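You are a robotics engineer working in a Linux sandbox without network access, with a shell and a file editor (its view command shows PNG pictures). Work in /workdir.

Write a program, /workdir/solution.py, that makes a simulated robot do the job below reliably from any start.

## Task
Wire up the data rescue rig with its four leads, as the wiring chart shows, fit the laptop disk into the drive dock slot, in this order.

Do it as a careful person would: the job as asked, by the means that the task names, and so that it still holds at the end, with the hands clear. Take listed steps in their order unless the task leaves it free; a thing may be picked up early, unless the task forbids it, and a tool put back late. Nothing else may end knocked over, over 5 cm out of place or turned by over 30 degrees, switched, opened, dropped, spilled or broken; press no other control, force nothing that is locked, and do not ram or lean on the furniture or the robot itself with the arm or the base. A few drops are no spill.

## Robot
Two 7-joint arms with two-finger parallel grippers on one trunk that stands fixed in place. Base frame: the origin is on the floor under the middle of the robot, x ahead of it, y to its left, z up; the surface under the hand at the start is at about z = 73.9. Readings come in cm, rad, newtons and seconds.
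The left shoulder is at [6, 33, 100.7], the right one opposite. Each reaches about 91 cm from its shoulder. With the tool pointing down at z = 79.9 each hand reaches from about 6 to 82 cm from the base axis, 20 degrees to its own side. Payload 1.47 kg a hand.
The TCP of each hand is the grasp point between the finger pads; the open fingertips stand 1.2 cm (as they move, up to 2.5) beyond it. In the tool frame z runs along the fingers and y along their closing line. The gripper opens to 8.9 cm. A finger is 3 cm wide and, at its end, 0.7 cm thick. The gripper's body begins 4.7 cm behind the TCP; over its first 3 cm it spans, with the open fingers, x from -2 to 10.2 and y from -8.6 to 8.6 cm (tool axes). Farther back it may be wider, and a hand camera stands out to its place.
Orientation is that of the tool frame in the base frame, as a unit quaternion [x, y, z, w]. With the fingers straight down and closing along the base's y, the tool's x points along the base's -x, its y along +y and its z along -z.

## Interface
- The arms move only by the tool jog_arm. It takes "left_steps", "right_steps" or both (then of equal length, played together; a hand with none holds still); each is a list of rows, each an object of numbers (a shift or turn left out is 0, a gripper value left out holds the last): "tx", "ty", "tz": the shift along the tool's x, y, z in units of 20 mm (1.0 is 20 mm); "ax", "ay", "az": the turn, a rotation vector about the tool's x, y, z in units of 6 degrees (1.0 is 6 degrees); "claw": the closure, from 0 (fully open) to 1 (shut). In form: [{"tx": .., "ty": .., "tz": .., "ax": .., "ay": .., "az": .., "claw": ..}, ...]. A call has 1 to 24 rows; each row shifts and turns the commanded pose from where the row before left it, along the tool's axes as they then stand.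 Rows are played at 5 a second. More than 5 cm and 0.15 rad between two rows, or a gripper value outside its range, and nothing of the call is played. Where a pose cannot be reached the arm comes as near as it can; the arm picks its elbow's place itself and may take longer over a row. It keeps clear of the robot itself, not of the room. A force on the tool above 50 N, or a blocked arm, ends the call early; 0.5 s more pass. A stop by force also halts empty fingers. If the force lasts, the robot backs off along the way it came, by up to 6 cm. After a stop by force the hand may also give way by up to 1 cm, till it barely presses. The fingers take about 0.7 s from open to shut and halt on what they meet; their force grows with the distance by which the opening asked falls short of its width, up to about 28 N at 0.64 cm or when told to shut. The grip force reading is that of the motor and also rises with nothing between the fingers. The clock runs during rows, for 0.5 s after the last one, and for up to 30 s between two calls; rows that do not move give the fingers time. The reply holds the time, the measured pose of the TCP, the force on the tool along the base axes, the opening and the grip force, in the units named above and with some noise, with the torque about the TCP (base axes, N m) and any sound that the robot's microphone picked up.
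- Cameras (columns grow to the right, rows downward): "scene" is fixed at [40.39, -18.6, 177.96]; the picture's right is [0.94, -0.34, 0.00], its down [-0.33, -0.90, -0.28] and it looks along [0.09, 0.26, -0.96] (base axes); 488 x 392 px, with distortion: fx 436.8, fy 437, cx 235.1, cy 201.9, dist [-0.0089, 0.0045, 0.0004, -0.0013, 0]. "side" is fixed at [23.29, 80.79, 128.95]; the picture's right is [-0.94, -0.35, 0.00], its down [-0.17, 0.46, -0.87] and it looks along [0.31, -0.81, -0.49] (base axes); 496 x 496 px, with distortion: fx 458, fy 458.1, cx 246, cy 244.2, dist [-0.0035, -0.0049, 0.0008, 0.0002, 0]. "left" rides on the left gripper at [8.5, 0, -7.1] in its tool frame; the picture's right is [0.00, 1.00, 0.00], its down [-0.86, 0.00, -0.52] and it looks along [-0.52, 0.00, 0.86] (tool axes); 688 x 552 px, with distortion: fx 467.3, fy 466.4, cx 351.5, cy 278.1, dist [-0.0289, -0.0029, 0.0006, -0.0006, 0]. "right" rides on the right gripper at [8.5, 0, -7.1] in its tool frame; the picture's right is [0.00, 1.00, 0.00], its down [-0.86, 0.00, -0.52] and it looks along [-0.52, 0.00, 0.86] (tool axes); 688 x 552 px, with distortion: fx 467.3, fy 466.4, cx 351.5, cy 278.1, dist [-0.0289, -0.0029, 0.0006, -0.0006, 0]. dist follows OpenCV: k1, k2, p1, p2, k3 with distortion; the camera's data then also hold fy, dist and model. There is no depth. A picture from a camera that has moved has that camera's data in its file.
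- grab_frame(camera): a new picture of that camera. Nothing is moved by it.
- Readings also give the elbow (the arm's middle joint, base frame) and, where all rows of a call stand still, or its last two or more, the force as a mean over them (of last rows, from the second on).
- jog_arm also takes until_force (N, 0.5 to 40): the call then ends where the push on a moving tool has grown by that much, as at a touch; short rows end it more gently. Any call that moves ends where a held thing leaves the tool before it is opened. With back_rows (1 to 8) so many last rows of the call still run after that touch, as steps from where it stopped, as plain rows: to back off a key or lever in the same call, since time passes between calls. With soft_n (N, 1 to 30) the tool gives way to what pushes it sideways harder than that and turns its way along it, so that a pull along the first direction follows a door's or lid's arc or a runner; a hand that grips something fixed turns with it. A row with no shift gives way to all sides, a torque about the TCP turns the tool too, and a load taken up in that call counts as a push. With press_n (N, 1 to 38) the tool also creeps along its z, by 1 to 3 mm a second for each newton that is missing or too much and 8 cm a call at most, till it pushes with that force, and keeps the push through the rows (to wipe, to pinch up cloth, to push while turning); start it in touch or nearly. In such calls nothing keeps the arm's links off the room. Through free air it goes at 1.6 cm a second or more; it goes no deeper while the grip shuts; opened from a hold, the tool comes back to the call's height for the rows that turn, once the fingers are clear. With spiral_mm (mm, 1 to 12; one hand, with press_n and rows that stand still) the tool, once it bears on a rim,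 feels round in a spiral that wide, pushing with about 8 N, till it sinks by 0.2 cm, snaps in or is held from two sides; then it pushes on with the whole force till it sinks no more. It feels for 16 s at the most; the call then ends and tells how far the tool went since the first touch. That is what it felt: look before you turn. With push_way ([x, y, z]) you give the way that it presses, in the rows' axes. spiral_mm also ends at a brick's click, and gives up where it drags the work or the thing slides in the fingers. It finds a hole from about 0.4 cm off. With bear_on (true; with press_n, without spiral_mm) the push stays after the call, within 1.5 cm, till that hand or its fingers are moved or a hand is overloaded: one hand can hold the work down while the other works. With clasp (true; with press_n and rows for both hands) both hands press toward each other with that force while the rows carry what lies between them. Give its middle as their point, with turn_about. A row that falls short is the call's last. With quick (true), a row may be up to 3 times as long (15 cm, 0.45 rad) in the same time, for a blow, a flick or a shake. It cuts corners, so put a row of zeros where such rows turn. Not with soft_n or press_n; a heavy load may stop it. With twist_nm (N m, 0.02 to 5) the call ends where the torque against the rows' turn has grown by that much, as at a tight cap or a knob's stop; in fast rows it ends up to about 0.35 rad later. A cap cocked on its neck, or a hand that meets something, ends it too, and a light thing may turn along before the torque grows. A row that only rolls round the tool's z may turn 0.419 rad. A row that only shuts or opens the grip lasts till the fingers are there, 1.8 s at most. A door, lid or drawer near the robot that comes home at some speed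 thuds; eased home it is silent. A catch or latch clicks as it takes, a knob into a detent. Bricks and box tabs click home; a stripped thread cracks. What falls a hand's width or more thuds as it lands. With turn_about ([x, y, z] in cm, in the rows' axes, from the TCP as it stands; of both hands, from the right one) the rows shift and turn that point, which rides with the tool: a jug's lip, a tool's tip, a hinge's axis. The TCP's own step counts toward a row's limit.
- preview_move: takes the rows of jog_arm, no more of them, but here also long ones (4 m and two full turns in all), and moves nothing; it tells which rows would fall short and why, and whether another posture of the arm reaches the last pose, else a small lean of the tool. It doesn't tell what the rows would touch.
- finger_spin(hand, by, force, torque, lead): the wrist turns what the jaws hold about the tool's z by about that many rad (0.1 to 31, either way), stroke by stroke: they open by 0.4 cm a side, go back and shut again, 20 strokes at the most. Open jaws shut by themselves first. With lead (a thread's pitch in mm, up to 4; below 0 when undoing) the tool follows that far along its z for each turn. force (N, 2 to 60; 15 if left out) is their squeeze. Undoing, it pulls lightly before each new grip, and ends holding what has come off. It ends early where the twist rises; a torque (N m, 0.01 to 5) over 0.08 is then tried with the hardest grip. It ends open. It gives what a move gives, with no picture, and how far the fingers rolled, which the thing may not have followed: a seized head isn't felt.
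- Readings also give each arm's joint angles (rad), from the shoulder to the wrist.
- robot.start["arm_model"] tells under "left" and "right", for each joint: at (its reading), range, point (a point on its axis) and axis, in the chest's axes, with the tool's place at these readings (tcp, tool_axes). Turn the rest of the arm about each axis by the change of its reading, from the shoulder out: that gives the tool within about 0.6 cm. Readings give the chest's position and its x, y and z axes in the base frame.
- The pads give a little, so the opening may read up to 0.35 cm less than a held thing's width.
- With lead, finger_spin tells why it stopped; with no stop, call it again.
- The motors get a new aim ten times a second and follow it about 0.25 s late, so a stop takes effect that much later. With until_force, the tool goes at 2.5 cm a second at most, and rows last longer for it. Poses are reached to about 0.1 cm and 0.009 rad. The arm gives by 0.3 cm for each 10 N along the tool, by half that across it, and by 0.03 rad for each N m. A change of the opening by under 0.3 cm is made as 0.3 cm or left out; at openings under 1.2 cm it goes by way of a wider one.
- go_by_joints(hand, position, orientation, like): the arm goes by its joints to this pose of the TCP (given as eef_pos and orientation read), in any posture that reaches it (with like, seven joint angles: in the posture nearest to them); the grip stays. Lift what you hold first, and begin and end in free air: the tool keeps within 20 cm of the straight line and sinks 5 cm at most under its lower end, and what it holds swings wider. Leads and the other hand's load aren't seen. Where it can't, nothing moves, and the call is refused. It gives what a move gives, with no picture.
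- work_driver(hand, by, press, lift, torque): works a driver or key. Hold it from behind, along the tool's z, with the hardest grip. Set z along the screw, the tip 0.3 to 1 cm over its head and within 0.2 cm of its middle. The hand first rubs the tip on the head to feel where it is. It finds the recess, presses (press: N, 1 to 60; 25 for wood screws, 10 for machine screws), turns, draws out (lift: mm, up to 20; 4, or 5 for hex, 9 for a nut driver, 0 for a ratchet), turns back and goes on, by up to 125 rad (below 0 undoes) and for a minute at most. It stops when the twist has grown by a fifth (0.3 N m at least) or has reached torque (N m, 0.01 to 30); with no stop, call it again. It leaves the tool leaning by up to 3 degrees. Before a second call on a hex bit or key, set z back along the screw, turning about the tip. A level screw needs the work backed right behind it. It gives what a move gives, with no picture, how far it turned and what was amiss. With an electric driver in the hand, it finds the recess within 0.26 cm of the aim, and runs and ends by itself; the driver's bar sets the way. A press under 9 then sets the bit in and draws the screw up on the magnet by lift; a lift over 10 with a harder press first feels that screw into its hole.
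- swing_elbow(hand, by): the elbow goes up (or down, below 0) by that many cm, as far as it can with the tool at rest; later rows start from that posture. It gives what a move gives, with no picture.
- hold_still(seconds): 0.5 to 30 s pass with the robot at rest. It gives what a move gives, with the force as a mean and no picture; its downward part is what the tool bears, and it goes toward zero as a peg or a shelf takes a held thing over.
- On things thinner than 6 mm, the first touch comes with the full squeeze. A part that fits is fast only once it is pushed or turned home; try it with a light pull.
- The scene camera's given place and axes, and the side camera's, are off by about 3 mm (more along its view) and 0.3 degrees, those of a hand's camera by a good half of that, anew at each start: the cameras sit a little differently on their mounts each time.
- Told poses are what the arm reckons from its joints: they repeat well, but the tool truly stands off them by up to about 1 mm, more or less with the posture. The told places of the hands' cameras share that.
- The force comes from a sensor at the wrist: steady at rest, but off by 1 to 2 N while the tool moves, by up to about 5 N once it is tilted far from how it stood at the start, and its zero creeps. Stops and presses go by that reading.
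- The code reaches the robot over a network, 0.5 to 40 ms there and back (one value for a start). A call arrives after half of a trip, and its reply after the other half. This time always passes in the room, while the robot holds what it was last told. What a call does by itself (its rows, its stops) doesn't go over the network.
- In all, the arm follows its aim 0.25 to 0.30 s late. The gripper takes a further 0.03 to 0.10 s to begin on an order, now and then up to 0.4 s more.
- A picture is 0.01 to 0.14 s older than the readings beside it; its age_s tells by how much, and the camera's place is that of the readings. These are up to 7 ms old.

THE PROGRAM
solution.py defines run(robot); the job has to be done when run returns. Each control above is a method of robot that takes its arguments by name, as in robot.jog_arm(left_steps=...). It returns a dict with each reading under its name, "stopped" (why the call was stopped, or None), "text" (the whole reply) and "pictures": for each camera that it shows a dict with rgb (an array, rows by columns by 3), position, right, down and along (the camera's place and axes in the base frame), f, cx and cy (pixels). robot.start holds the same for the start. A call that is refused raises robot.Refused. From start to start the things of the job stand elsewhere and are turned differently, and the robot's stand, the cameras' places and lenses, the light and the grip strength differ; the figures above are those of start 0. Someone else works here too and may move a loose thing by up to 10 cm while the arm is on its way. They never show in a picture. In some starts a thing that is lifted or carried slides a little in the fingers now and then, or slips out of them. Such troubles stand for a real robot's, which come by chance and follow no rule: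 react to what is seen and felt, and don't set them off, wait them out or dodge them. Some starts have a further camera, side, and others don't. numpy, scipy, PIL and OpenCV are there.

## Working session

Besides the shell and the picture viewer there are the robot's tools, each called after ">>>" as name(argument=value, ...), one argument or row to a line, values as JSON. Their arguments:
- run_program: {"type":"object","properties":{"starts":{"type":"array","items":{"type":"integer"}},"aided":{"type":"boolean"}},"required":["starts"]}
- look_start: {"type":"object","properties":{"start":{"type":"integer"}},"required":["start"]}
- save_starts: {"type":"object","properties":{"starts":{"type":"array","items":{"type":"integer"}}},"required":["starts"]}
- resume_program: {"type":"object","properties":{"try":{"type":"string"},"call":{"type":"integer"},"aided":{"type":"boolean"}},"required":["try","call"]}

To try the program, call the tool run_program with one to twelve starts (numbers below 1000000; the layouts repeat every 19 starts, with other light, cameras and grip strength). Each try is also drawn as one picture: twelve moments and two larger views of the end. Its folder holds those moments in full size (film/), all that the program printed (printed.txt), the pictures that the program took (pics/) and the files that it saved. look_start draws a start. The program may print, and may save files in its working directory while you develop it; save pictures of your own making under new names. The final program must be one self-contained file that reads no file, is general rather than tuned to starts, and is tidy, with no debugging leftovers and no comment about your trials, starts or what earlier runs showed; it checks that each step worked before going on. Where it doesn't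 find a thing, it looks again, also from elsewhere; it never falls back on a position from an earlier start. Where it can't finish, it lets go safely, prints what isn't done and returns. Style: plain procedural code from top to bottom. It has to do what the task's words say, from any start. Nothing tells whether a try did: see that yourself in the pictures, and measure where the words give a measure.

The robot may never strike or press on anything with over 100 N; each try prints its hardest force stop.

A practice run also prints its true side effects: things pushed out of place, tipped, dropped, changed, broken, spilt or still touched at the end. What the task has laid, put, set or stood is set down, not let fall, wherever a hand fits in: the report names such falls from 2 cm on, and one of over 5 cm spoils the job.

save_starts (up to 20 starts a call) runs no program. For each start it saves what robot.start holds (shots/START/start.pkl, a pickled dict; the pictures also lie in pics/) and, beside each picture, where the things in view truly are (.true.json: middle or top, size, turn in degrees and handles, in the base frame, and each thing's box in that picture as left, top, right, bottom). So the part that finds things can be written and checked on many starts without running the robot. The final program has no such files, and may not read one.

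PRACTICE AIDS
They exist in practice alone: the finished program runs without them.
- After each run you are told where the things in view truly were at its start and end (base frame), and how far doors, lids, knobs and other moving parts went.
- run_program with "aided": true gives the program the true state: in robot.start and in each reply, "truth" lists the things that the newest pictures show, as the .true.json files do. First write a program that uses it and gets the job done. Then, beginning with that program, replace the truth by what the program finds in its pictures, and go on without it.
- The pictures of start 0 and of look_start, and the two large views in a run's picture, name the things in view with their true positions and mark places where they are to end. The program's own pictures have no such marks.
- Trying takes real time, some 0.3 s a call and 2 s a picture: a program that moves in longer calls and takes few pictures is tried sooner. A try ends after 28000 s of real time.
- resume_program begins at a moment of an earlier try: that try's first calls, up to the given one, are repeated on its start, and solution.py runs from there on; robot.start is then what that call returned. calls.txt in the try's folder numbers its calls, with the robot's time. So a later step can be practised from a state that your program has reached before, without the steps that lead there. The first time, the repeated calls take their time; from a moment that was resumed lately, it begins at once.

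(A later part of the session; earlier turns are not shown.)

```bash
cd /workdir && cat src/p2_find.py src/p3_arms.py
```

```text
# ----------------------------------------------------------------------------------------
# Finding things by their colour
# ----------------------------------------------------------------------------------------

MAP_STEP = 0.1


def colour_layer(view, colour):
    """How strongly each pixel has a lead's colour: about 0.6 on the lead and 0 on the table."""
    smooth = blur(view.rgb, 0.9)
    red, green, blue = smooth.transpose(2, 0, 1)

    def lead(one, other):
        return (one - other) / (one + other + 0.04)

    if colour == "red":
        return lead(red, green) - np.abs(lead(green, blue)) / 2
    if colour == "yellow":
        return lead(np.minimum(red, green), blue)
    if colour == "blue":
        return np.minimum(lead(blue, red), 3 * lead(blue, green))
    light = smooth.max(2)
    coarse = cv2.resize(light, None, fx=1 / 8, fy=1 / 8, interpolation=cv2.INTER_AREA)
    plug_wide = 3.4 * view.lens[0, 0] / (view.pose[2, 3] - job.table + 3) / 8
    ground = blur(cv2.morphologyEx(coarse, cv2.MORPH_CLOSE, disc(plug_wide + 2)), 1.5)
    tint = np.maximum(lead(light, smooth.min(2)) - 0.15, 0)
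    return (1 - light / cv2.resize(ground, light.shape[::-1]).clip(0.3) - 2 * tint).clip(-0.1)


def lead_mask(view, colour):
    """The pixels of a lead. Of the black one only those at a sharp edge, which shadows lack."""
    mask = colour_layer(view, colour) > 0.4
    if colour == "black":
        smooth = blur(view.rgb, 0.9)
        mask &= smooth.max(2) < 0.5 * cv2.dilate(smooth.min(2), disc(11))
    return mask


def table_map(view, layer, middle, height, half):
    """A layer as it would lie at that height, within half of a place; rows run along y."""
    size = 2 * round(half / MAP_STEP) + 1
    return flatten(view, layer, np.r_[middle[:2] - half, height], (MAP_STEP, 0, 0),
                   (0, MAP_STEP, 0), (size, size))


def view_middle(view, height):
    """Where a view's axis comes down to that height."""
    along = view.pose[:3, 2]
    return place_of(view.pose) + along * (height - view.pose[2, 3]) / min(along[2], -0.3)


def patch_of(view, mask, height, least_width):
    """The middle of the largest patch of a mask that is at least so wide, or None."""
    middle, half = view_middle(view, height), 45
    flat = table_map(view, mask.astype(np.uint8) * view.open, middle, height, half)
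    flat = cv2.morphologyEx(flat, cv2.MORPH_OPEN, disc(least_width / MAP_STEP))
    count, _, stats, centres = cv2.connectedComponentsWithStats(flat)
    if count < 2:
        return None
    largest = 1 + stats[1:, cv2.CC_STAT_AREA].argmax()
    return np.r_[middle[:2] - half + centres[largest] * MAP_STEP, height]


def plug_shape(colour, view, pose):
    """A plug's body and strain relief, and what hides or blurs their outline: cable and tip."""
    plug, rounding, inset = PLUGS[colour], 0.22, 0.245
    core = corners((inset - BODY_LENGTH, -inset), np.array([-1, 1]) * (plug.width / 2 - inset),
                   np.array([-1, 1]) * (plug.thick / 2 - inset))
    ball = np.array([way / np.linalg.norm(way) for way in corners(*[(-1, 0, 1)] * 3) if way.any()])
    body = (core[:, None] + rounding * ball).reshape(-1, 3)

    def rod(*rings):
        return np.array([(x, radius * np.cos(angle), radius * np.sin(angle))
                         for x, radius in rings for angle in np.arange(16) * np.pi / 8])

    relief = rod((-BODY_LENGTH, 0.38), (-BODY_LENGTH - RELIEF_LENGTH, 0.27))
    cable = rod((-BODY_LENGTH - RELIEF_LENGTH, 0.25), (-BODY_LENGTH - RELIEF_LENGTH - 1, 0.3))
    tip_in_the_way = colour == "black" or difference(pose, view.pose)[0] > 0
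    return [body, relief], [cable] + [corners(*plug_blocks(colour)[0])] * int(tip_in_the_way)


def plug_blocks(colour):
    """Boxes round a plug's tip, its body and its strain relief."""
    plug = PLUGS[colour]
    return [(along, (-wide / 2, wide / 2), (-high / 2, high / 2)) for along, (wide, high) in (
        ((0, plug.tip), np.array(plug.rim) - 0.14), ((-BODY_LENGTH, 0), (plug.width, plug.thick)),
        ((-BODY_LENGTH - RELIEF_LENGTH - 0.5, -BODY_LENGTH), (0.6, 0.6)))]


@lru_cache(None)
def plug_stencils(colour, yaw):
    """Map weights for where a plug of that yaw shows its colour, and for where it does not."""
    across, along = np.mgrid[-42:43, -42:43] * MAP_STEP
    cosine, sine = np.cos(np.radians(yaw)), np.sin(np.radians(yaw))
    ahead = along * cosine + across * sine
    aside = np.abs(across * cosine - along * sine)
    end, half = BODY_LENGTH / 2, PLUGS[colour].width / 2
    outside = np.maximum(np.abs(ahead) - end, aside - half)
    body = outside < 0
    tail = (ahead < -end) & (ahead > -end - 2.4) & (aside < 0.22)
    flanks = (outside > 0.3) & (outside < 0.8) & (aside > 0.55) & (ahead < end)
    nose = (ahead > end + 1.2) & (ahead < end + 2.4) & (aside < 0.4)
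    return (np.float32(0.7 * body / body.sum() + 0.3 * tail / tail.sum()),
            np.float32(0.85 * flanks / flanks.sum() + 0.15 * nose / nose.sum()))


def plug_guesses(view, colour, layer, mask):
    """The likeliest poses of plugs that lie on the table, with their scores, best first."""
    height = job.table + PLUGS[colour].thick / 2
    middle, half = view_middle(view, height), min(36, view.pose[2, 3] - height)
    coloured, plain = (table_map(view, np.float32(part * mask), middle, height, half)
                       for part in (layer > 0.33, layer <= 0.33))
    yaws = range(-180, 180, 10)
    scores, best_yaw = np.zeros(coloured.shape, np.float32), np.zeros(coloured.shape)
    for yaw in yaws:
        inside, around = plug_stencils(colour, yaw)
        score = cv2.filter2D(coloured, -1, inside) ** 2 * cv2.filter2D(plain, -1, around)
        best_yaw[score > scores] = yaw
        scores = np.maximum(scores, score)
    guesses = []
    while len(guesses) < 5 and scores.max() > 0.3:
        _, score, _, (column, row) = cv2.minMaxLoc(scores)
        place = np.r_[middle[:2] - half + np.array([column, row]) * MAP_STEP, height]
        yaw = best_yaw[row, column]
        guesses.append((score, frame(place, yaw) @ frame((BODY_LENGTH / 2, 0, 0))))
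        cv2.ellipse(scores, (column, row), (28, 11), yaw, 0, 360, 0, -1)
    return guesses


def plug_middle(pose):
    return placed(pose, (-BODY_LENGTH / 2, 0, 0))


def cable_behind(sight, pose):
    """How strongly a lead's colour runs on from the back of a plug, short breaks aside."""
    view, layer, mask = sight
    fan = [[(-BODY_LENGTH - back, back * aside, 0) for aside in np.linspace(-0.25, 0.25, 7)]
           for back in np.arange(0.4, 2.9, 0.2)]
    pixels = project(view, placed(pose, fan)).T[::-1]
    return np.percentile(map_coordinates(layer * mask, pixels, order=0).max(0), 30)


def plugs_in(view, colour, expected=()):
    """The loose plugs of one colour that a view shows, the surest first."""
    layer, mask = colour_layer(view, colour), table_mask(view)
    bright = [lead_mask(view, other) for other in CHART if other not in (colour, "black")]
    whole = view, layer, mask
    sight = view, layer, mask * (1 - cv2.dilate(np.uint8(np.any(bright, axis=0)), disc(9)))
    plugs = []
    for score, guess in plug_guesses(view, colour, layer, mask) + [(0.45, one) for one in expected]:
        pose = search_outline(sight, *plug_shape(colour, view, guess), guess)
        turned = pose @ frame((-BODY_LENGTH, 0, 0), 180)
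        if cable_behind(whole, turned) > cable_behind(whole, pose) + 0.15:
            pose = turned
        pose, share = fit_outline(sight, *plug_shape(colour, view, pose), pose,
                                  [0.5, 0.5, 0, 0, 0, 0.2], reaches=(5, 4, 3))
        sureness = score + share - 0.4 * (cable_behind(whole, pose) < 0.2)
        if share > 0.3 and sureness > 0.9:
            plugs.append(SimpleNamespace(colour=colour, pose=pose, sureness=sureness, sight=sight))
    return distinct(plugs)


def distinct(plugs):
    """The plugs, surest first, without those that lie on a surer one or on its strain relief."""
    kept = []
    for plug in sorted(plugs, key=lambda plug: -plug.sureness):
        seen_from = [placed(inverse(other.pose), plug_middle(plug.pose)) for other in kept]
        if not any(-6 < x < 1 and abs(y) < 1.05 for x, y, _ in seen_from):
            kept.append(plug)
    return kept


def front_mask(view):
    """Where a view shows the bench in front of the devices or beside their row."""
    mask = np.ones_like(view.open)
    rows, columns = np.ogrid[:mask.shape[0], :mask.shape[1]]
    rays = (inverse(job.rig) @ view.pose)[:3, :3] @ inverse(view.lens)
    ahead, aside, up = (ray[0] * columns + ray[1] * rows + ray[2] for ray in rays)
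    x, y, z = on_rig(place_of(view.pose))
    run = z / np.maximum(-up, 0.05)
    mask[x + run * ahead > np.where(y + run * aside > 22, 20, 4)] = 0
    return mask * view.open


def table_mask(view):
    """Where a view can show loose leads: not on the rig, the disk or the fitted plugs."""
    mask = front_mask(view)
    for pose, block in solid_things():
        blank_out(view, mask, placed(pose, corners(*block)), rim=2)
    return mask


def socket_pose(socket):
    """The pose of a plug that is fully home in a socket (device, label)."""
    name, label = socket
    return job.devices[name] @ frame((0, -DEVICES[name].sockets[label][0], SOCKET_HEIGHT))


def rig_things():
    """Boxes (pose and ranges) round the label feeder, the devices and the fitted plugs."""
    boxes = [(job.rig, FEEDER), (job.devices["SMALL MONITOR"], SCREEN)]
    for name, pose in job.devices.items():
        deep, wide, high = DEVICES[name].case
        boxes.append((pose, ((0, deep), (-wide / 2, wide / 2), (0, high))))
    for socket, colour in job.fitted.items():
        boxes += [(socket_pose(socket), block) for block in plug_blocks(colour)]
    return boxes


def solid_things():
    """Boxes round all that a hand must keep off: the rig, the stand and the disk."""
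    return rig_things() + [(job.stand, block) for block in STAND] + [(job.disk, DISK_BOX)]


# ----------------------------------------------------------------------------------------
# The arms' postures
# ----------------------------------------------------------------------------------------

AWKWARD = 3.5


def tool_pose(place, yaw=0.0, tilt=0.0):
    """Fingers down and the camera looking along the yaw; tilt swings the fingertips forward."""
    return frame(place, yaw, pitch=180 - tilt)


def make_hand(name, start):
    """An arm's chain of joints in the base frame, and the told pose of its camera on the tool."""
    model = start["arm_model"][name]
    chest = frame(start["chest position"])
    chest[:3, :3] = Rotation.from_matrix(np.transpose(start["chest axes"])).as_matrix()
    end = frame(model["tcp"])
    end[:3, :3] = Rotation.from_matrix(np.transpose(model["tool_axes"])).as_matrix()
    axes = np.array(model["axis"]) @ chest[:3, :3].T
    hand = SimpleNamespace(
        name=name, side=1 if name == "left" else -1, at=np.array(model["at"]),
        limits=np.transpose(model["range"]), points=placed(chest, model["point"]),
        axes=axes / np.linalg.norm(axes, axis=1, keepdims=True), end=chest @ end,
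        mount=np.eye(4), at_rest=np.zeros(3), parked=False, load=None)
    hand.aim = tool_of(hand)
    hand.camera = inverse(hand.aim) @ make_view(start["pictures"][name]).pose
    return hand


def tool_of(hand):
    pose = frame(job.reading[hand.name + "_eef_pos"])
    pose[:3, :3] = Rotation.from_quat(job.reading[hand.name + "_orientation"]).as_matrix()
    return pose


def joints_of(hand):
    return np.array(job.reading[hand.name + "_joint angles"], float)


def roll_sign(hand):
    return 1 if joints_of(hand)[6] > 0 else -1


def force_on(hand):
    return np.array(job.reading[hand.name + "_ft_force"], float)


def opening_of(hand):
    return job.reading[hand.name + "_grip_width"]


def forward(hand, joints):
    """The tool's pose, and a point and the axis of every joint, at these joint angles."""
    moved, points, axes = np.eye(4), [], []
    for point, axis, angle in zip(hand.points, hand.axes, joints - hand.at):
        points.append(placed(moved, point))
        axes.append(moved[:3, :3] @ axis)
        hinge = np.eye(4)
        hinge[:3, :3] = turn_matrix(axis * angle)
        hinge[:3, 3] = point - hinge[:3, :3] @ point
        moved = moved @ hinge
    return moved @ hand.end, np.array(points), np.array(axes)


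def swivel_of(points):
    """How far the elbow is swung to the left about the line from shoulder to wrist."""
    (x, y, z), elbow = points[4] - points[0], points[3] - points[0]
    left = np.array([-y, x, 0]) * np.sqrt(x * x + y * y + z * z)
    return np.arctan2(elbow @ left, elbow @ [-x * z, -y * z, x * x + y * y])


def solve_joints(hand, pose, joints, swivel=None):
    """Joint angles near the given ones that reach a pose, with that swivel if given, or None."""
    for _ in range(30):
        now, points, axes = forward(hand, joints)
        error = np.r_[(pose[:3, 3] - now[:3, 3]) / 30, turn_vector(pose[:3, :3] @ now[:3, :3].T)]
        slopes = np.vstack([np.cross(axes, now[:3, 3] - points).T / 30, axes.T])
        if swivel is not None:
            row, swung = np.zeros(7), swivel_of(points)
            for joint in range(4):
                trial = points.copy()
                trial[joint:] += 1e-4 * np.cross(axes[joint], points[joint:] - points[joint])
                row[joint] = (swivel_of(trial) - swung) / 1e-4
            error, slopes = np.r_[error, swivel - swung], np.vstack([slopes, row])
        if np.abs(error).max() < 5e-4:
            return joints
        step = slopes.T @ np.linalg.solve(slopes @ slopes.T + 1e-5 * np.eye(len(error)), error)
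        joints = joints + step * min(1, 0.5 / np.abs(step).max())
    return None


def postures(hand, pose):
    """The postures (cost, joints) that reach a pose, the best first.

    The shoulder gives each place of the elbow in two ways, one of them wound half a turn round.
    """
    found = []
    x, y, _ = place_of(pose) - hand.points[0]
    upright = solve_joints(hand, pose, np.array(
        [-hand.side * np.arctan2(y, x), 0.4, 0, 2.1, 0, 0.7,
         hand.side * (np.radians(yaw_of(pose)) - np.arctan2(y, x))]), 0.0)
    for swivels in (range(0, 49, 12), range(-12, -49, -12)):
        joints = upright
        for swivel in swivels:
            if joints is not None:
                joints = solve_joints(hand, pose, joints, np.radians(swivel))
            if joints is None:
                break
            room = elbow_room(hand, joints)
            for twin in (joints, joints * [1, -1, 1, 1, 1, 1, 1] + [np.pi, 0, np.pi, 0, 0, 0, 0]):
                twin = np.radians(wrapped(np.degrees(twin)))
                margin, bend = joint_margin(hand, twin), twin[3]
                cost = ((swivel / 40) ** 2 + 8 * max(0.35 - margin, 0) + 20 * max(0.15 - margin, 0)
                        + 2 * max(1 - bend, 0) + 10 * max(0.5 - bend, 0) + max(4 - room, 0)
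                        + 0.2 * max(-hand.side * pose[1, 3] - 8, 0) + 0.2 * (np.cos(twin[2]) < 0))
                if margin > 0.04 and bend > 0.25 and room > 0:
                    found.append((cost, twin))
    return sorted(found, key=lambda posture: posture[0])


def reach_costs(hand, pose):
    """How awkward a pose is at best, for each sign of the wrist's roll that reaches it.

    The roll's stop lies where the camera faces the shoulder, so what is held cannot be
    taken from one sign to the other. Swinging the elbow moves the stop out of the way.
    """
    return {np.sign(joints[6]): cost for cost, joints in reversed(postures(hand, pose))}


def joint_margin(hand, joints):
    return np.minimum(joints - hand.limits[0], hand.limits[1] - joints).min()


def elbow_room(hand, joints):
    """How much nearer the elbow may come to the wall at the monitor's end of the bench."""
    elbow = forward(hand, joints)[1][3]
    room = elbow[1] - job.hands["right"].points[0, 1] + 8
    monitor = job.devices.get("SMALL MONITOR")
    return room if monitor is None else max(room, placed(inverse(monitor), elbow)[1] + 14)


# ----------------------------------------------------------------------------------------
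# Moving
# ----------------------------------------------------------------------------------------

CRUISE_HEIGHT = 16.0


def jog(hand, goal, step=2.0, **options):
    """Move the tool straight to a near pose in steps of that length; tell if it was stopped."""
    start, change = hand.aim, difference(hand.aim, goal)
    count = int(max(np.linalg.norm(change[:3]) / step, np.linalg.norm(change[3:]) / 0.12)) + 1
    count = min(count, 24)
    rows = []
    for index in range(count):
        shift = turn_matrix(change[3:] * index / count).T @ change[:3] / count / 2
        turn = np.degrees(change[3:]) / count / 6
        rows.append(dict(zip(("tx", "ty", "tz", "ax", "ay", "az"), map(float, (*shift, *turn)))))
    job.reading = job.robot.jog_arm(**{hand.name + "_steps": rows}, **options)
    now, stopped = tool_of(hand), bool(job.reading["stopped"])
    hand.aim = goal
    if stopped and "until_force" in options:
        way = place_of(goal) - place_of(start)
        short = (place_of(goal) - place_of(now)) @ way / (way @ way + 1e-9)
        hand.aim = shifted(goal, -short * way)
    elif stopped or distance(now, goal) > 0.5 + 0.1 * np.linalg.norm(force_on(hand)):
        print("  jog short", job.reading["stopped"], place_of(now) - place_of(goal))  #D
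        hand.aim = now
    return stopped


def settle(hand, goal):
    """Bring the tool to a near pose as exactly as the arm allows."""
    jog(hand, goal, step=0.8)
    for _ in range(2):
        error = place_of(goal) - place_of(tool_of(hand))
        if not 0.04 < np.abs(error[1:]).max() < 0.4:
            break
        jog(hand, shifted(hand.aim, 0.8 * error))


def set_opening(hand, opening):
    claw = float(np.clip(1 - opening / FULL_OPENING, 0, 1))
    if opening == 0 or abs(opening - opening_of(hand)) > 0.15:
        job.reading = job.robot.jog_arm(**{hand.name + "_steps": [{"claw": claw}]})


def waypoints(hand, start, end, stray, depth=4):
    """Stops (pose, joints) up to the end, between which moves by joints stay nearly straight.

    Gives None where there are no such stops.
    """
    off = 0.0
    for part in (0.25, 0.75, 0.5):
        joints = start[1] + part * (end[1] - start[1])
        passed = forward(hand, joints)[0]
        wanted = nudged(start[0], part * difference(start[0], end[0]))
        if abs(start[1][6] - end[1][6]) > 2:
            wanted[:3, :3] = passed[:3, :3]
        off = max(off, distance(passed, wanted) + 4 * np.linalg.norm(difference(passed, wanted)[3:]))
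    if off < stray:
        return [end]
    joints = solve_joints(hand, wanted, joints) if depth else None
    if joints is None or joint_margin(hand, joints) < 0.02:
        return None
    first = waypoints(hand, start, (wanted, joints), stray, depth - 1)
    second = first and waypoints(hand, (wanted, joints), end, stray, depth - 1)
    return second and first + second


def balk(hand, reason):
    """The trouble of an arm that cannot go on; later plans favour the other arm or posture."""
    job.balks[hand.name, roll_sign(hand)] += 2
    return Trouble("the %s arm %s" % (hand.name, reason))


def give_way(hand):
    """Follow what pulls the hand, if anything does, so that a caught cable goes slack and drops."""
    pull = force_on(hand) - hand.at_rest
    strength = np.linalg.norm(pull)
    if strength > 3:
        print("  give way", pull, place_of(hand.aim))  #D
        jog(hand, shifted(hand.aim, 5 * pull / strength), step=0.5,
            until_force=float(min(strength + 4, 40)))


def follow(hand, stops):
    """Move by joints from stop to stop; tell if the robot took all those moves."""
    for pose, joints in stops:
        try:
            job.reading = job.robot.go_by_joints(
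                hand=hand.name, position=place_of(pose).tolist(), like=joints.tolist(),
                orientation=Rotation.from_matrix(pose[:3, :3]).as_quat().tolist())
        except job.robot.Refused:
            print("  REFUSED", joints_of(hand), joints)  #D
            return False
        hand.aim = pose
        if np.abs(joints_of(hand) - joints).max() > 0.5: print("  posture", joints, joints_of(hand))  #D
        if job.reading["stopped"] or distance(tool_of(hand), pose) > 1.0:
            hand.aim = tool_of(hand)
            print("  stop", job.reading["stopped"], place_of(pose), place_of(hand.aim), force_on(hand))  #D
            give_way(hand)
            raise Trouble("the %s arm was held up on its way" % hand.name)
    return True


def travel(hand, goal, sign=None, stray=0.8):
    """Move the tool nearly straight to a pose, in the best posture with that sign of roll."""
    sign, start = sign or roll_sign(hand), (tool_of(hand), joints_of(hand))
    routes = (waypoints(hand, start, (goal, joints), stray)
              for _, joints in postures(hand, goal) if np.sign(joints[6]) == sign)
    stops = next(filter(None, routes), None)
    if not (stops and follow(hand, stops)):
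        print("  by jog", joints_of(hand), place_of(goal))  #D
        jog(hand, goal)
        if np.abs(difference(tool_of(hand), goal) * [1, 1, 1, 10, 10, 10]).max() > 1:
            raise balk(hand, "cannot reach a pose")


def rise(hand):
    """Take an empty hand up until it is above everything on the table, and unwind its shoulder."""
    for _ in range(8):
        give_way(hand)
        lack = job.table + CRUISE_HEIGHT - hand.aim[2, 3]
        if lack < 1:
            break
        goal = shifted(hand.aim, UP * lack)
        if roll_sign(hand) not in reach_costs(hand, goal):
            goal = shifted(goal, (hand.points[0] - place_of(goal)) * (0.1, 0.1, 0))
        if not jog(hand, goal, step=0.5, until_force=5) and distance(hand.aim, goal) > 1:
            travel(hand, goal)
    else:
        raise Trouble("the %s hand does not come free" % hand.name)
    if np.cos(joints_of(hand)[2]) < 0:
        upper_arm_upright = np.array([0.4, 0, 0, 1.7, 0, 1.44, 2.2 * roll_sign(hand)])
        travel(hand, forward(hand, upper_arm_upright)[0], stray=3.0)


def rest_pose(hand, sign):
    """A pose in free air in front of the hand's own shoulder, clear of the other arm's work."""
    place = np.r_[hand.points[0, :2] + (25, 3 * hand.side), job.table + 27]
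    return tool_pose(place, (7 - 35 * sign) * hand.side)


def park(hand):
    if not hand.parked:
        rise(hand)
        travel(hand, rest_pose(hand, roll_sign(hand)), stray=3.0)
        hand.parked = True


def fly(hand, goal, sign=None):
    """Take an empty hand over everything to a pose, with the other hand out of the way."""
    costs, now = reach_costs(hand, goal), roll_sign(hand)
    if not costs:
        raise balk(hand, "cannot reach a pose")
    sign = sign or min(costs, key=lambda one: costs[one] + 2 * (one != now))
    for other in job.hands.values():
        if other is not hand:
            park(other)
    hand.parked = False
    rise(hand)
    if sign != now:
        travel(hand, rest_pose(hand, now), stray=3.0)
        travel(hand, rest_pose(hand, sign), sign, stray=3.0)
    lack = job.table + CRUISE_HEIGHT - goal[2, 3]
    if lack > 1:
        travel(hand, goal @ frame((0, 0, lack / goal[2, 2])), stray=2.0)
    travel(hand, goal, stray=0.8 if lack > 1 else 2.0)
    if np.linalg.norm(force_on(hand)) < 6:
        hand.at_rest = force_on(hand)


def hand_view(hand, picture):
    """A view of a hand's camera, with the hand's own fingers masked."""
    view = make_view(picture, hand.mount)
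    view.tool = view.pose @ inverse(hand.camera @ hand.mount)
    for block in finger_blocks(opening_of(hand)):
        blank_out(view, view.open, placed(view.tool, corners(*block)))
    return view


def look(hand):
    return hand_view(hand, job.robot.grab_frame(camera=hand.name)["pictures"][hand.name])


def look_at(target, yaw, tilt, span, hands=None):
    """A view of a place from that far, by the hand that gets there most easily, or None."""
    def effort(hand):
        return np.linalg.norm(target - hand.points[0]) + 12 * hand.parked

    for hand in sorted(hands or job.hands.values(), key=effort):
        tool = tool_pose((0, 0, 0), yaw, tilt)
        tool = shifted(tool, target - placed(tool @ hand.camera, (0, 0, span)))
        if any(cost < AWKWARD for cost, _ in postures(hand, tool)):
            try:
                fly(hand, tool)
            except Trouble as trouble:
                print("Note:", trouble)
                continue
            set_opening(hand, FULL_OPENING)
            return look(hand)
    return None
```

```bash
cd /workdir && cat src/p4_survey.py src/p5_plan.py
```

```text
# ----------------------------------------------------------------------------------------
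# Surveying the bench
# ----------------------------------------------------------------------------------------

def calibrate_camera(hand):
    """Find how a hand's camera sits on its mount, from the fingers against the bare table."""
    best = 0.4
    for aside in (5, -hand.side * 15, -hand.side * 28):
        target = np.r_[hand.points[0, :2] + (26, aside), job.table]
        yaw = np.degrees(np.arctan2(aside, 30)) - 25 * hand.side * roll_sign(hand)
        view = look_at(target, yaw, -25, 33, [hand])
        if view:
            mount, share = camera_mount(view, view.tool, opening_of(hand))
            print("mount", hand.name, place_of(hand.mount @ mount), round(share, 2))  #D
            if share > best:
                hand.mount, best = hand.mount @ mount, share
        if best > 0.7:
            return


def wide_views(first):
    """The given views, then new ones from above all along the bench."""
    yield from first
    for ahead, aside in ((55, 30), (55, 0), (42, 45), (42, 15), (68, 15), (55, -25)):
        view = look_at(np.array([ahead, aside, job.table]), 0, -5, 40)
        if view:
            yield view


def look_at_front(pose):
    return look_at(placed(pose, (0, 0, 4)), yaw_of(pose), 20, 29)


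def locate_device(name, guess):
    """Look at a device's front near a guessed pose and note where it is; tell if it was there."""
    view = look_at_front(guess)
    if not view:
        return False
    guesses = [guess @ frame((depth, 0, 0), yaw) for depth in np.arange(-4.5, 5, 1.5)
               for yaw in (-12, -6, 0, 6, 12)]
    pose = search_print(view, device_print(name), guesses, 6.0)[1]
    pose, score = fit_print(view, device_print(name), pose, UPRIGHT)
    print(name, place_of(pose), round(yaw_of(pose), 1), round(score, 2))  #D
    if score > 0.55:
        job.devices[name] = pose
    return score > 0.55


def find_rig(start_views):
    """Find the blue dock, then the other devices along its row, and the table's height."""
    for view in wide_views(start_views):
        top = patch_of(view, colour_layer(view, "blue") > 0.22, job.table + 6, 3.2)
        if top is not None and locate_device("DRIVE DOCK", frame(top - (1, 0, 6))):
            break
    else:
        raise Trouble("the drive dock was not found")
    job.rig = job.devices["DRIVE DOCK"]
    job.table = job.rig[2, 3]
    for name, device in DEVICES.items():
        guesses = (job.rig @ frame((0, aside - device.right, 0)) for aside in (0, 10, -10, 20, -20))
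        if name not in job.devices and not any(locate_device(name, guess) for guess in guesses):
            raise Trouble("the %s was not found" % name.lower())
    job.table = np.median([pose[2, 3] for pose in job.devices.values()])
    for pose in job.devices.values():
        pose[:3, 3] += (job.table - pose[2, 3]) * (UP - pose[:3, 0])
    places = np.array([place_of(pose) for pose in job.devices.values()])
    slope = np.polyfit(places[:, 1], places[:, 0], 1)[0]
    job.rig = frame(place_of(job.rig), -np.degrees(np.arctan(slope)))


def stand_in(view):
    """Where a view shows the dull red drive stand, or None."""
    layer = colour_layer(view, "red")
    near_lead = cv2.dilate(np.uint8(layer > 0.4), disc(9)) > 0
    return patch_of(view, (layer > 0.1) & ~near_lead & (front_mask(view) > 0), job.table + 2.4, 1.3)


def find_disk(first_views):
    """Find the disk in its stand by its label."""
    for view in wide_views(first_views):
        stand = stand_in(view)
        for yaw in () if stand is None else (90, 30, 140, -40):
            close = look_at(stand + 4 * UP, yaw, 15, 27)
            if not close:
                continue
            guesses = [frame(stand - 1.7 * UP, yaw + turn) @ frame((depth, 0, 0))
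                       for turn in range(-56, 57, 8) for depth in np.arange(-3, 4.6, 1.5)]
            pose, score = fit_disk(close, guesses, 4.0, UPRIGHT)
            print("disk", stand, place_of(pose), round(yaw_of(pose), 1), round(score, 2))  #D
            if score > 0.55:
                job.stand = job.disk = pose
                return
    raise Trouble("the disk was not found")


def lying_disk(view, guesses, reach):
    """The pose and score of a fallen disk, whose distance is known better if it touches the table."""
    pose, score = fit_disk(view, guesses, reach, ANYHOW)
    ray = placed(pose, (0, 0, DISK[2] / 2)) - place_of(view.pose)
    above = placed(pose, corners(*DISK_BOX))[:, 2].min() - job.table
    print("   lying", round(score, 3), pose[2, :3], round(above, 2))  #D
    return shifted(pose, -ray * above * (above < 1) / ray[2]), score


def disk_in(view, place):
    """The likeliest pose of the disk, standing, leaning or lying near a place, and its score."""
    for pose, block in rig_things():
        blank_out(view, view.open, placed(pose, corners(*block)))
    half = frame((0, 0, DISK[2] / 2))
    standing = [frame(place, yaw_of(view.tool) + 180 + turn) @ frame((depth, 0, 0))
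                for turn in range(-56, 57, 8) for depth in np.arange(-9, 10, 1.5)]
    lying = [frame(place + UP * height, turn, pitch) @ inverse(half) for turn in range(0, 360, 8)
             for height, pitch in ((0.5, 90), (2, 70), (2, 110), (4, 45))]
    face_down = lying_disk(view, [pose @ frame(yaw=180) for pose in lying], 15)
    end_for_end = face_down[0] @ half @ frame(roll=180) @ inverse(half)
    return max(fit_disk(view, standing, 15, UPRIGHT), lying_disk(view, lying, 15), face_down,
               lying_disk(view, [end_for_end], 0.5), key=lambda fit: fit[1])


def find_disk_again(last):
    """Find the disk round the place where it last was, or else wherever its stand is."""
    place = np.r_[last[:2], job.table]
    for yaw, tilt in ((90, 0), (0, -15), (-90, 0), (150, 0), (-30, 15)):
        view = look_at(place + 3 * UP, yaw, tilt, 32)
        pose, score = disk_in(view, place) if view else (None, 0)
        if view: print("disk anew", on_rig(placed(pose, (0, 0, 5))), pose[2, :3], round(score, 2))  #D
        if score > 0.6:
            job.disk = pose
            return
    find_disk([])


def on_rig(place):
    """A place in the rig's frame: x is 0 at the devices' fronts, y runs to the left."""
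    return placed(inverse(job.rig), place)


def lane_of(socket):
    return on_rig(place_of(socket_pose(socket)))[1]


def open_sockets(colour):
    return [socket for socket in CHART[colour] if socket not in job.fitted]


def lead_views(colour):
    """The views taken since anything was last touched, then new ones round a lead's sockets."""
    yield from list(job.views)
    middle = np.mean([lane_of(socket) for socket in CHART[colour]])
    for ahead, aside, yaw in ((-15, 0, 0), (-10, -9, 30), (-10, 9, -30), (-18, -22, 0),
                              (-18, 22, 0), (-26, 0, 60), (-26, 0, -60)):
        view = look_at(placed(job.rig, (ahead, middle + aside, 0)), yaw_of(job.rig) + yaw, -10, 34)
        if view:
            job.views.append(view)
            yield view


def find_plugs(colour):
    """The loose plugs of a lead, as far as they can be seen, from left to right."""
    found, wanted = [], len(open_sockets(colour))
    for view in lead_views(colour):
        found = distinct(found + plugs_in(view, colour))[:wanted]
        if len(found) == wanted and found[-1].sureness > 1.3:
            break
    print(" found", colour, [(on_rig(place_of(p.pose))[:2], round(yaw_of(p.pose)), round(float(p.sureness), 2)) for p in found])  #D
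    for plug in found:
        plug.mates = [other for other in found if other is not plug]
    return sorted(found, key=lambda plug: -on_rig(placed(plug.pose, (-5, 0, 0)))[1])


# ----------------------------------------------------------------------------------------
# Planning
# ----------------------------------------------------------------------------------------

HOVER = 6.0
LANE_WIDTH = 3.3
LOOP_DEPTH = 22.0
ANYWHERE = (-np.inf, 1)


def solid_points():
    """Points over the tops of the things that a hand must not touch."""
    points = []
    for pose, (xs, ys, zs) in solid_things():
        grid = [np.linspace(*ends, int((ends[1] - ends[0]) / 0.6) + 2) for ends in (xs, ys)]
        points.append(placed(pose, corners(*grid, zs[1:])))
    return np.vstack(points)


def lead_spots(view, mask, colour, hanging):
    """Where the pixels of a lead lie: on the table, or on a cable that hangs from a socket."""
    rows, columns = np.nonzero((lead_mask(view, colour) * mask)[::3, ::3])
    rays = np.c_[3 * columns, 3 * rows, np.ones(len(rows))] @ inverse(view.lens).T
    rays = rays @ view.pose[:3, :3].T
    rays /= rays[:, 2:]
    eye = place_of(view.pose)
    spots = eye + rays * (job.table + 0.4 - eye[2])
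    for _ in range(4 * hanging):
        height = np.interp(on_rig(spots)[:, 0], (-17, -6), (0.4, SOCKET_HEIGHT))
        spots = eye + rays * (job.table + height - eye[2])[:, None]
    return spots


def lead_points(view, colours, plug=None):
    """Wherever the leads of these colours may be, as a view shows them, but for one plug."""
    mask = table_mask(view)
    for block in plug_blocks(plug.colour) if plug else ():
        blank_out(view, mask, placed(plug.pose, corners(*block)), rim=6)
    return np.vstack([lead_spots(view, mask, colour, hanging) for colour in colours
                      for hanging in {socket in job.fitted for socket in CHART[colour]}])


def other_things(view, colour):
    """Points of everything but the lead of that colour."""
    return np.vstack([solid_points(), lead_points(view, [one for one in CHART if one != colour])])


def own_lane(colour):
    """A lane in the part of the bench where a loose lead is in no other's way."""
    return min(map(lane_of, CHART[colour])) + 5.5


def shut_in(colour, place):
    """Whether a fitted cable hangs between a place and a lead's own part of the bench."""
    ahead, aside, _ = on_rig(place)
    low, high = sorted((aside, own_lane(colour)))
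    return ahead > -LOOP_DEPTH and any(
        other != colour and low < lane_of(socket) < high for socket, other in job.fitted.items())


def gripper_blocks(opening):
    """Boxes round the fingers, the gripper's body and its camera."""
    return finger_blocks(opening) + [((-3.2, 3.2), (-4.5, 4.5), (-12, -4.4)),
                                     ((-5.4, 6.6), (-2.5, 2.5), (-12, -8.0)),
                                     ((6.6, 11.4), (-2.0, 2.0), (-12, -6.1))]


def hand_blocks(opening):
    """Boxes round the gripper and round what its fingers hold."""
    between = (-1.6, 1.6), (-opening / 2, opening / 2), (0, finger_reach(opening))
    return gripper_blocks(opening) + [between]


def fingertip_height(tool, opening):
    """How far the lowest point of the fingers is above the table."""
    return min(placed(tool, plate)[:, 2].min() for plate in finger_plates(opening)) - job.table


def gaps(tool, blocks, points):
    """How far each near point stays from a hand that comes in along its fingers."""
    near = points[np.linalg.norm(points - place_of(tool), axis=1) < 20]
    local, gap = placed(inverse(tool), near), np.full(len(near) + 1, 9.0)
    for block in blocks:
        low, high = np.sort(block, axis=1).T
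        low[2] = -np.inf
        outside = np.maximum(np.maximum(low - local, local - high), 0)
        gap[1:] = np.minimum(gap[1:], np.linalg.norm(outside, axis=1))
    return gap


def grasp_pose(pose, opening, back, tilt, turn=0):
    """The tool's pose with the fingertips just off the table, so far behind a plug's shoulder."""
    tool = tool_pose(placed(pose, (-back, 0, 0)), yaw_of(pose) + turn, tilt)
    tool = tool @ frame((0, 0, 0.4 - finger_reach(opening)))
    return shifted(tool, UP * (0.15 - fingertip_height(tool, opening)))


def grasps(plug, home):
    """Ways to take hold of a plug, the best first. Only a square one will do for plugging in."""
    solids, clutter = solid_points(), lead_points(plug.sight[0], CHART, plug)
    width, found = PLUGS[plug.colour].width, []
    near = solids[np.linalg.norm(solids - place_of(plug.pose), axis=1) < 22]
    for back, tilt, turn, spare in product((2.0, 2.5, 1.2, 3.2, 0.2, 4.9, 6.2),
                                           (0, 10, 22, 35, -10, -22, -35, -48), (0, 180), (1.5, 0.7)):
        tool = grasp_pose(plug.pose, width + spare, back, tilt, turn)
        blocks = hand_blocks(width + spare)
        square = back in (2.0, 2.5) and abs(tilt) <= 10
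        if square and home is not None:
            square = gaps(home @ inverse(plug.pose) @ tool, hand_blocks(width), solids).min() > 0.1
        cost = (abs(back - 2) * 0.5 + abs(tilt) / 12 + turn / 50 + 0.3 * (spare < 1)
                + (4 + 3 * job.shifts[plug.colour]) * (not square)
                + 4 * job.misses[plug.colour, back])
        room = gaps(tool, blocks, near).min()
        if room > 0.15:
            caught = np.count_nonzero(gaps(tool, blocks, clutter) < 0.1)
            found.append(SimpleNamespace(
                tool=tool, opening=width + spare, square=square, back=back,
                style=(back, tilt, turn, spare, int(caught), round(float(room), 1)),  #D
                cost=cost + 2 * max(0.8 - room, 0) + min(caught, 6) * 1.2 + caught / 12))
    return sorted(found, key=lambda grasp: grasp.cost)


def arm_for(poses):
    """The (cost, hand, sign of roll) that reaches all these tool poses best, or None."""
    choices = []
    for hand in job.hands.values():
        costs = {sign: 0.7 * hand.parked + 0.5 * (sign != roll_sign(hand)) for sign in (-1, 1)}
        for pose in poses:
            options = reach_costs(hand, pose) if costs else {}
            costs = {sign: costs[sign] + options[sign] * 3 / len(poses) for sign in costs
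                     if options.get(sign, np.inf) < AWKWARD}
        choices += [(cost + job.balks[hand.name, sign], hand, sign) for sign, cost in costs.items()]
    return min(choices, key=lambda choice: choice[0], default=None)


def plan_grasp(plug, home, spot):
    """The best grasp and arm that take a plug home or else to a free spot, or None."""
    best = None
    for grasp in grasps(plug, home)[:120]:
        if best and grasp.cost > best.cost:
            break
        for goal, detour in ((home if grasp.square else None, 0), (spot, 6 * grasp.square)):
            if goal is None:
                continue
            ends = [goal @ frame((ahead, 0, 0)) @ inverse(plug.pose) @ grasp.tool
                    for ahead in ((0, -6) if goal is home else (0,))]
            arm = arm_for([grasp.tool, grasp.tool @ frame((0, 0, -HOVER))] + ends)
            if arm:
                grasp.cost += arm[0] + detour * (home is not None)
                grasp.hand, grasp.sign, grasp.square = arm[1], arm[2], goal is home
                best = grasp if not best or grasp.cost < best.cost else best
                break
    return best


def cable_stretches(view, colour):
    """Poses on the straight stretches of a lead that lie free on the table, x along the cable."""
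    spots, stretches = lead_spots(view, table_mask(view), colour, False), []
    sockets = [socket_pose(socket) for socket in CHART[colour] if socket in job.fitted]
    for spot in np.unique(spots.round(), axis=0):
        near = spots[np.linalg.norm(spots - spot, axis=1) < 1.9]
        (across, along), axes = np.linalg.eigh(np.cov(near[:, :2].T, bias=True))
        pose = frame(near.mean(0), np.degrees(np.arctan2(axes[1, 1], axes[0, 1])))
        if (along > 0.8 and across < 0.07 and on_rig(spot)[0] > -LOOP_DEPTH - 2
                and all(distance(pose, socket) > 15 for socket in sockets)
                and not shut_in(colour, spot)):
            stretches.append(pose)
    return stretches


def plan_pull(view, colour, near):
    """A grasp of a lead's cable that pulls it to its own part of the bench, or None.

    It lies as near to a pose as may be or, without one, as far from that part.
    """
    things, opening = other_things(view, colour), 2.6
    middle = job.rig @ frame((-16, own_lane(colour), 0.4))
    for pose in sorted(cable_stretches(view, colour), key=lambda one: (
            -distance(one, middle) if near is None else distance(one, near))):
        way = (place_of(middle) - place_of(pose)) / distance(middle, pose)
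        choices = []
        for part, turn in product((1, 0.7, 0.5), (0, 180)):
            pull = way * part * np.clip(distance(middle, pose) + 3, 7, 14)
            tool = grasp_pose(pose, opening, 0, 0, turn)
            ends = [tool, tool @ frame((0, 0, -HOVER)), shifted(tool, pull)]
            room = min(gaps(end, hand_blocks(opening), things).min() for end in ends)
            arm = room > 0.4 and arm_for(ends)
            if arm:
                choices.append(SimpleNamespace(
                    cost=arm[0] - 20 * part, hand=arm[1], sign=arm[2], tool=tool, opening=opening,
                    pose=pose, spot=shifted(pose, pull)))
        if choices:
            return min(choices, key=lambda grasp: grasp.cost)
    return None


def free_spot(plug, bound):
    """A pose near a plug's own where it would lie clear of everything, beyond a bound."""
    things, (edge, side) = other_things(plug.sight[0], plug.colour), bound
    now, best = on_rig(place_of(plug.pose)), None
    mates = [on_rig(place_of(mate.pose)) for mate in plug.mates]
    for ahead, aside in product((-6, -8, -10, -13, -16), now[1] + np.arange(-18, 19)):
        spot = job.rig @ frame((ahead, aside, PLUGS[plug.colour].thick / 2))
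        room = gaps(grasp_pose(spot, 3.4, 2.0, 0), hand_blocks(3.4), things).min()
        lane = min([abs(lane_of(socket) - aside) for socket in job.fitted] + [9])
        cost = (np.hypot(ahead - now[0], aside - now[1]) / 3 + abs(ahead + 8) / 4
                + 8 * max(1.3 - room, 0) + 3 * max(5 - lane, 0)
                + 30 * shut_in(plug.colour, place_of(spot))
                + np.interp(side * (aside - edge), (0, 1, 4), (30, 5, 0))
                + sum(3 * max(4.5 - (aside - y) * np.sign(now[1] - y), 0) for _, y, _ in mates))
        if not best or cost < best[0]:
            best = cost, spot
    return best[1]


def next_move(todo):
    """The next plug to move (None if it is not found), its socket (None to clear it away),
    and the bound (lane, side) beyond which it may be laid down.

    The sockets to do come as (colour, socket), from right to left. A fitted cable hangs over
    the table in front of its sockets, so the plugs that lie there are cleared away first.
    """
    colour, socket = todo[0]
    plugs, lane, second = find_plugs(colour), lane_of(socket), dict(todo[1:2]).get(colour)
    if not plugs:
        return None, socket, ANYWHERE
    if len(plugs) == 2 and on_rig(plug_middle(plugs[0].pose))[1] < lane + LANE_WIDTH:
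        return plugs[0], second, (lane + LANE_WIDTH, 1)
    edges = [lane_of(one) + side * LANE_WIDTH for one in CHART[colour] for side in (-1, 1)
             if one in (socket, second, *job.fitted)] + [on_rig(plug_middle(plugs[-1].pose))[1]]
    for other in dict(todo[:3]):
        if other == colour or job.shifts[other] + job.failures[colour] >= 4:
            continue
        side = 1 if own_lane(other) > own_lane(colour) else -1
        edge, others = side * max(side * one for one in edges), find_plugs(other)[::side]
        places = [on_rig(plug_middle(plug.pose)) for plug in others]
        if any(ahead > -LOOP_DEPTH and side * (aside - edge) < 0 for ahead, aside, _ in places):
            if len(others) == 2 and side * (places[0][1] - edge) < 4:
                return others[0], None, (edge + 4.5 * side, side)
            return others[-1], None, (edge, side)
    return plugs[-1], socket, ANYWHERE
```

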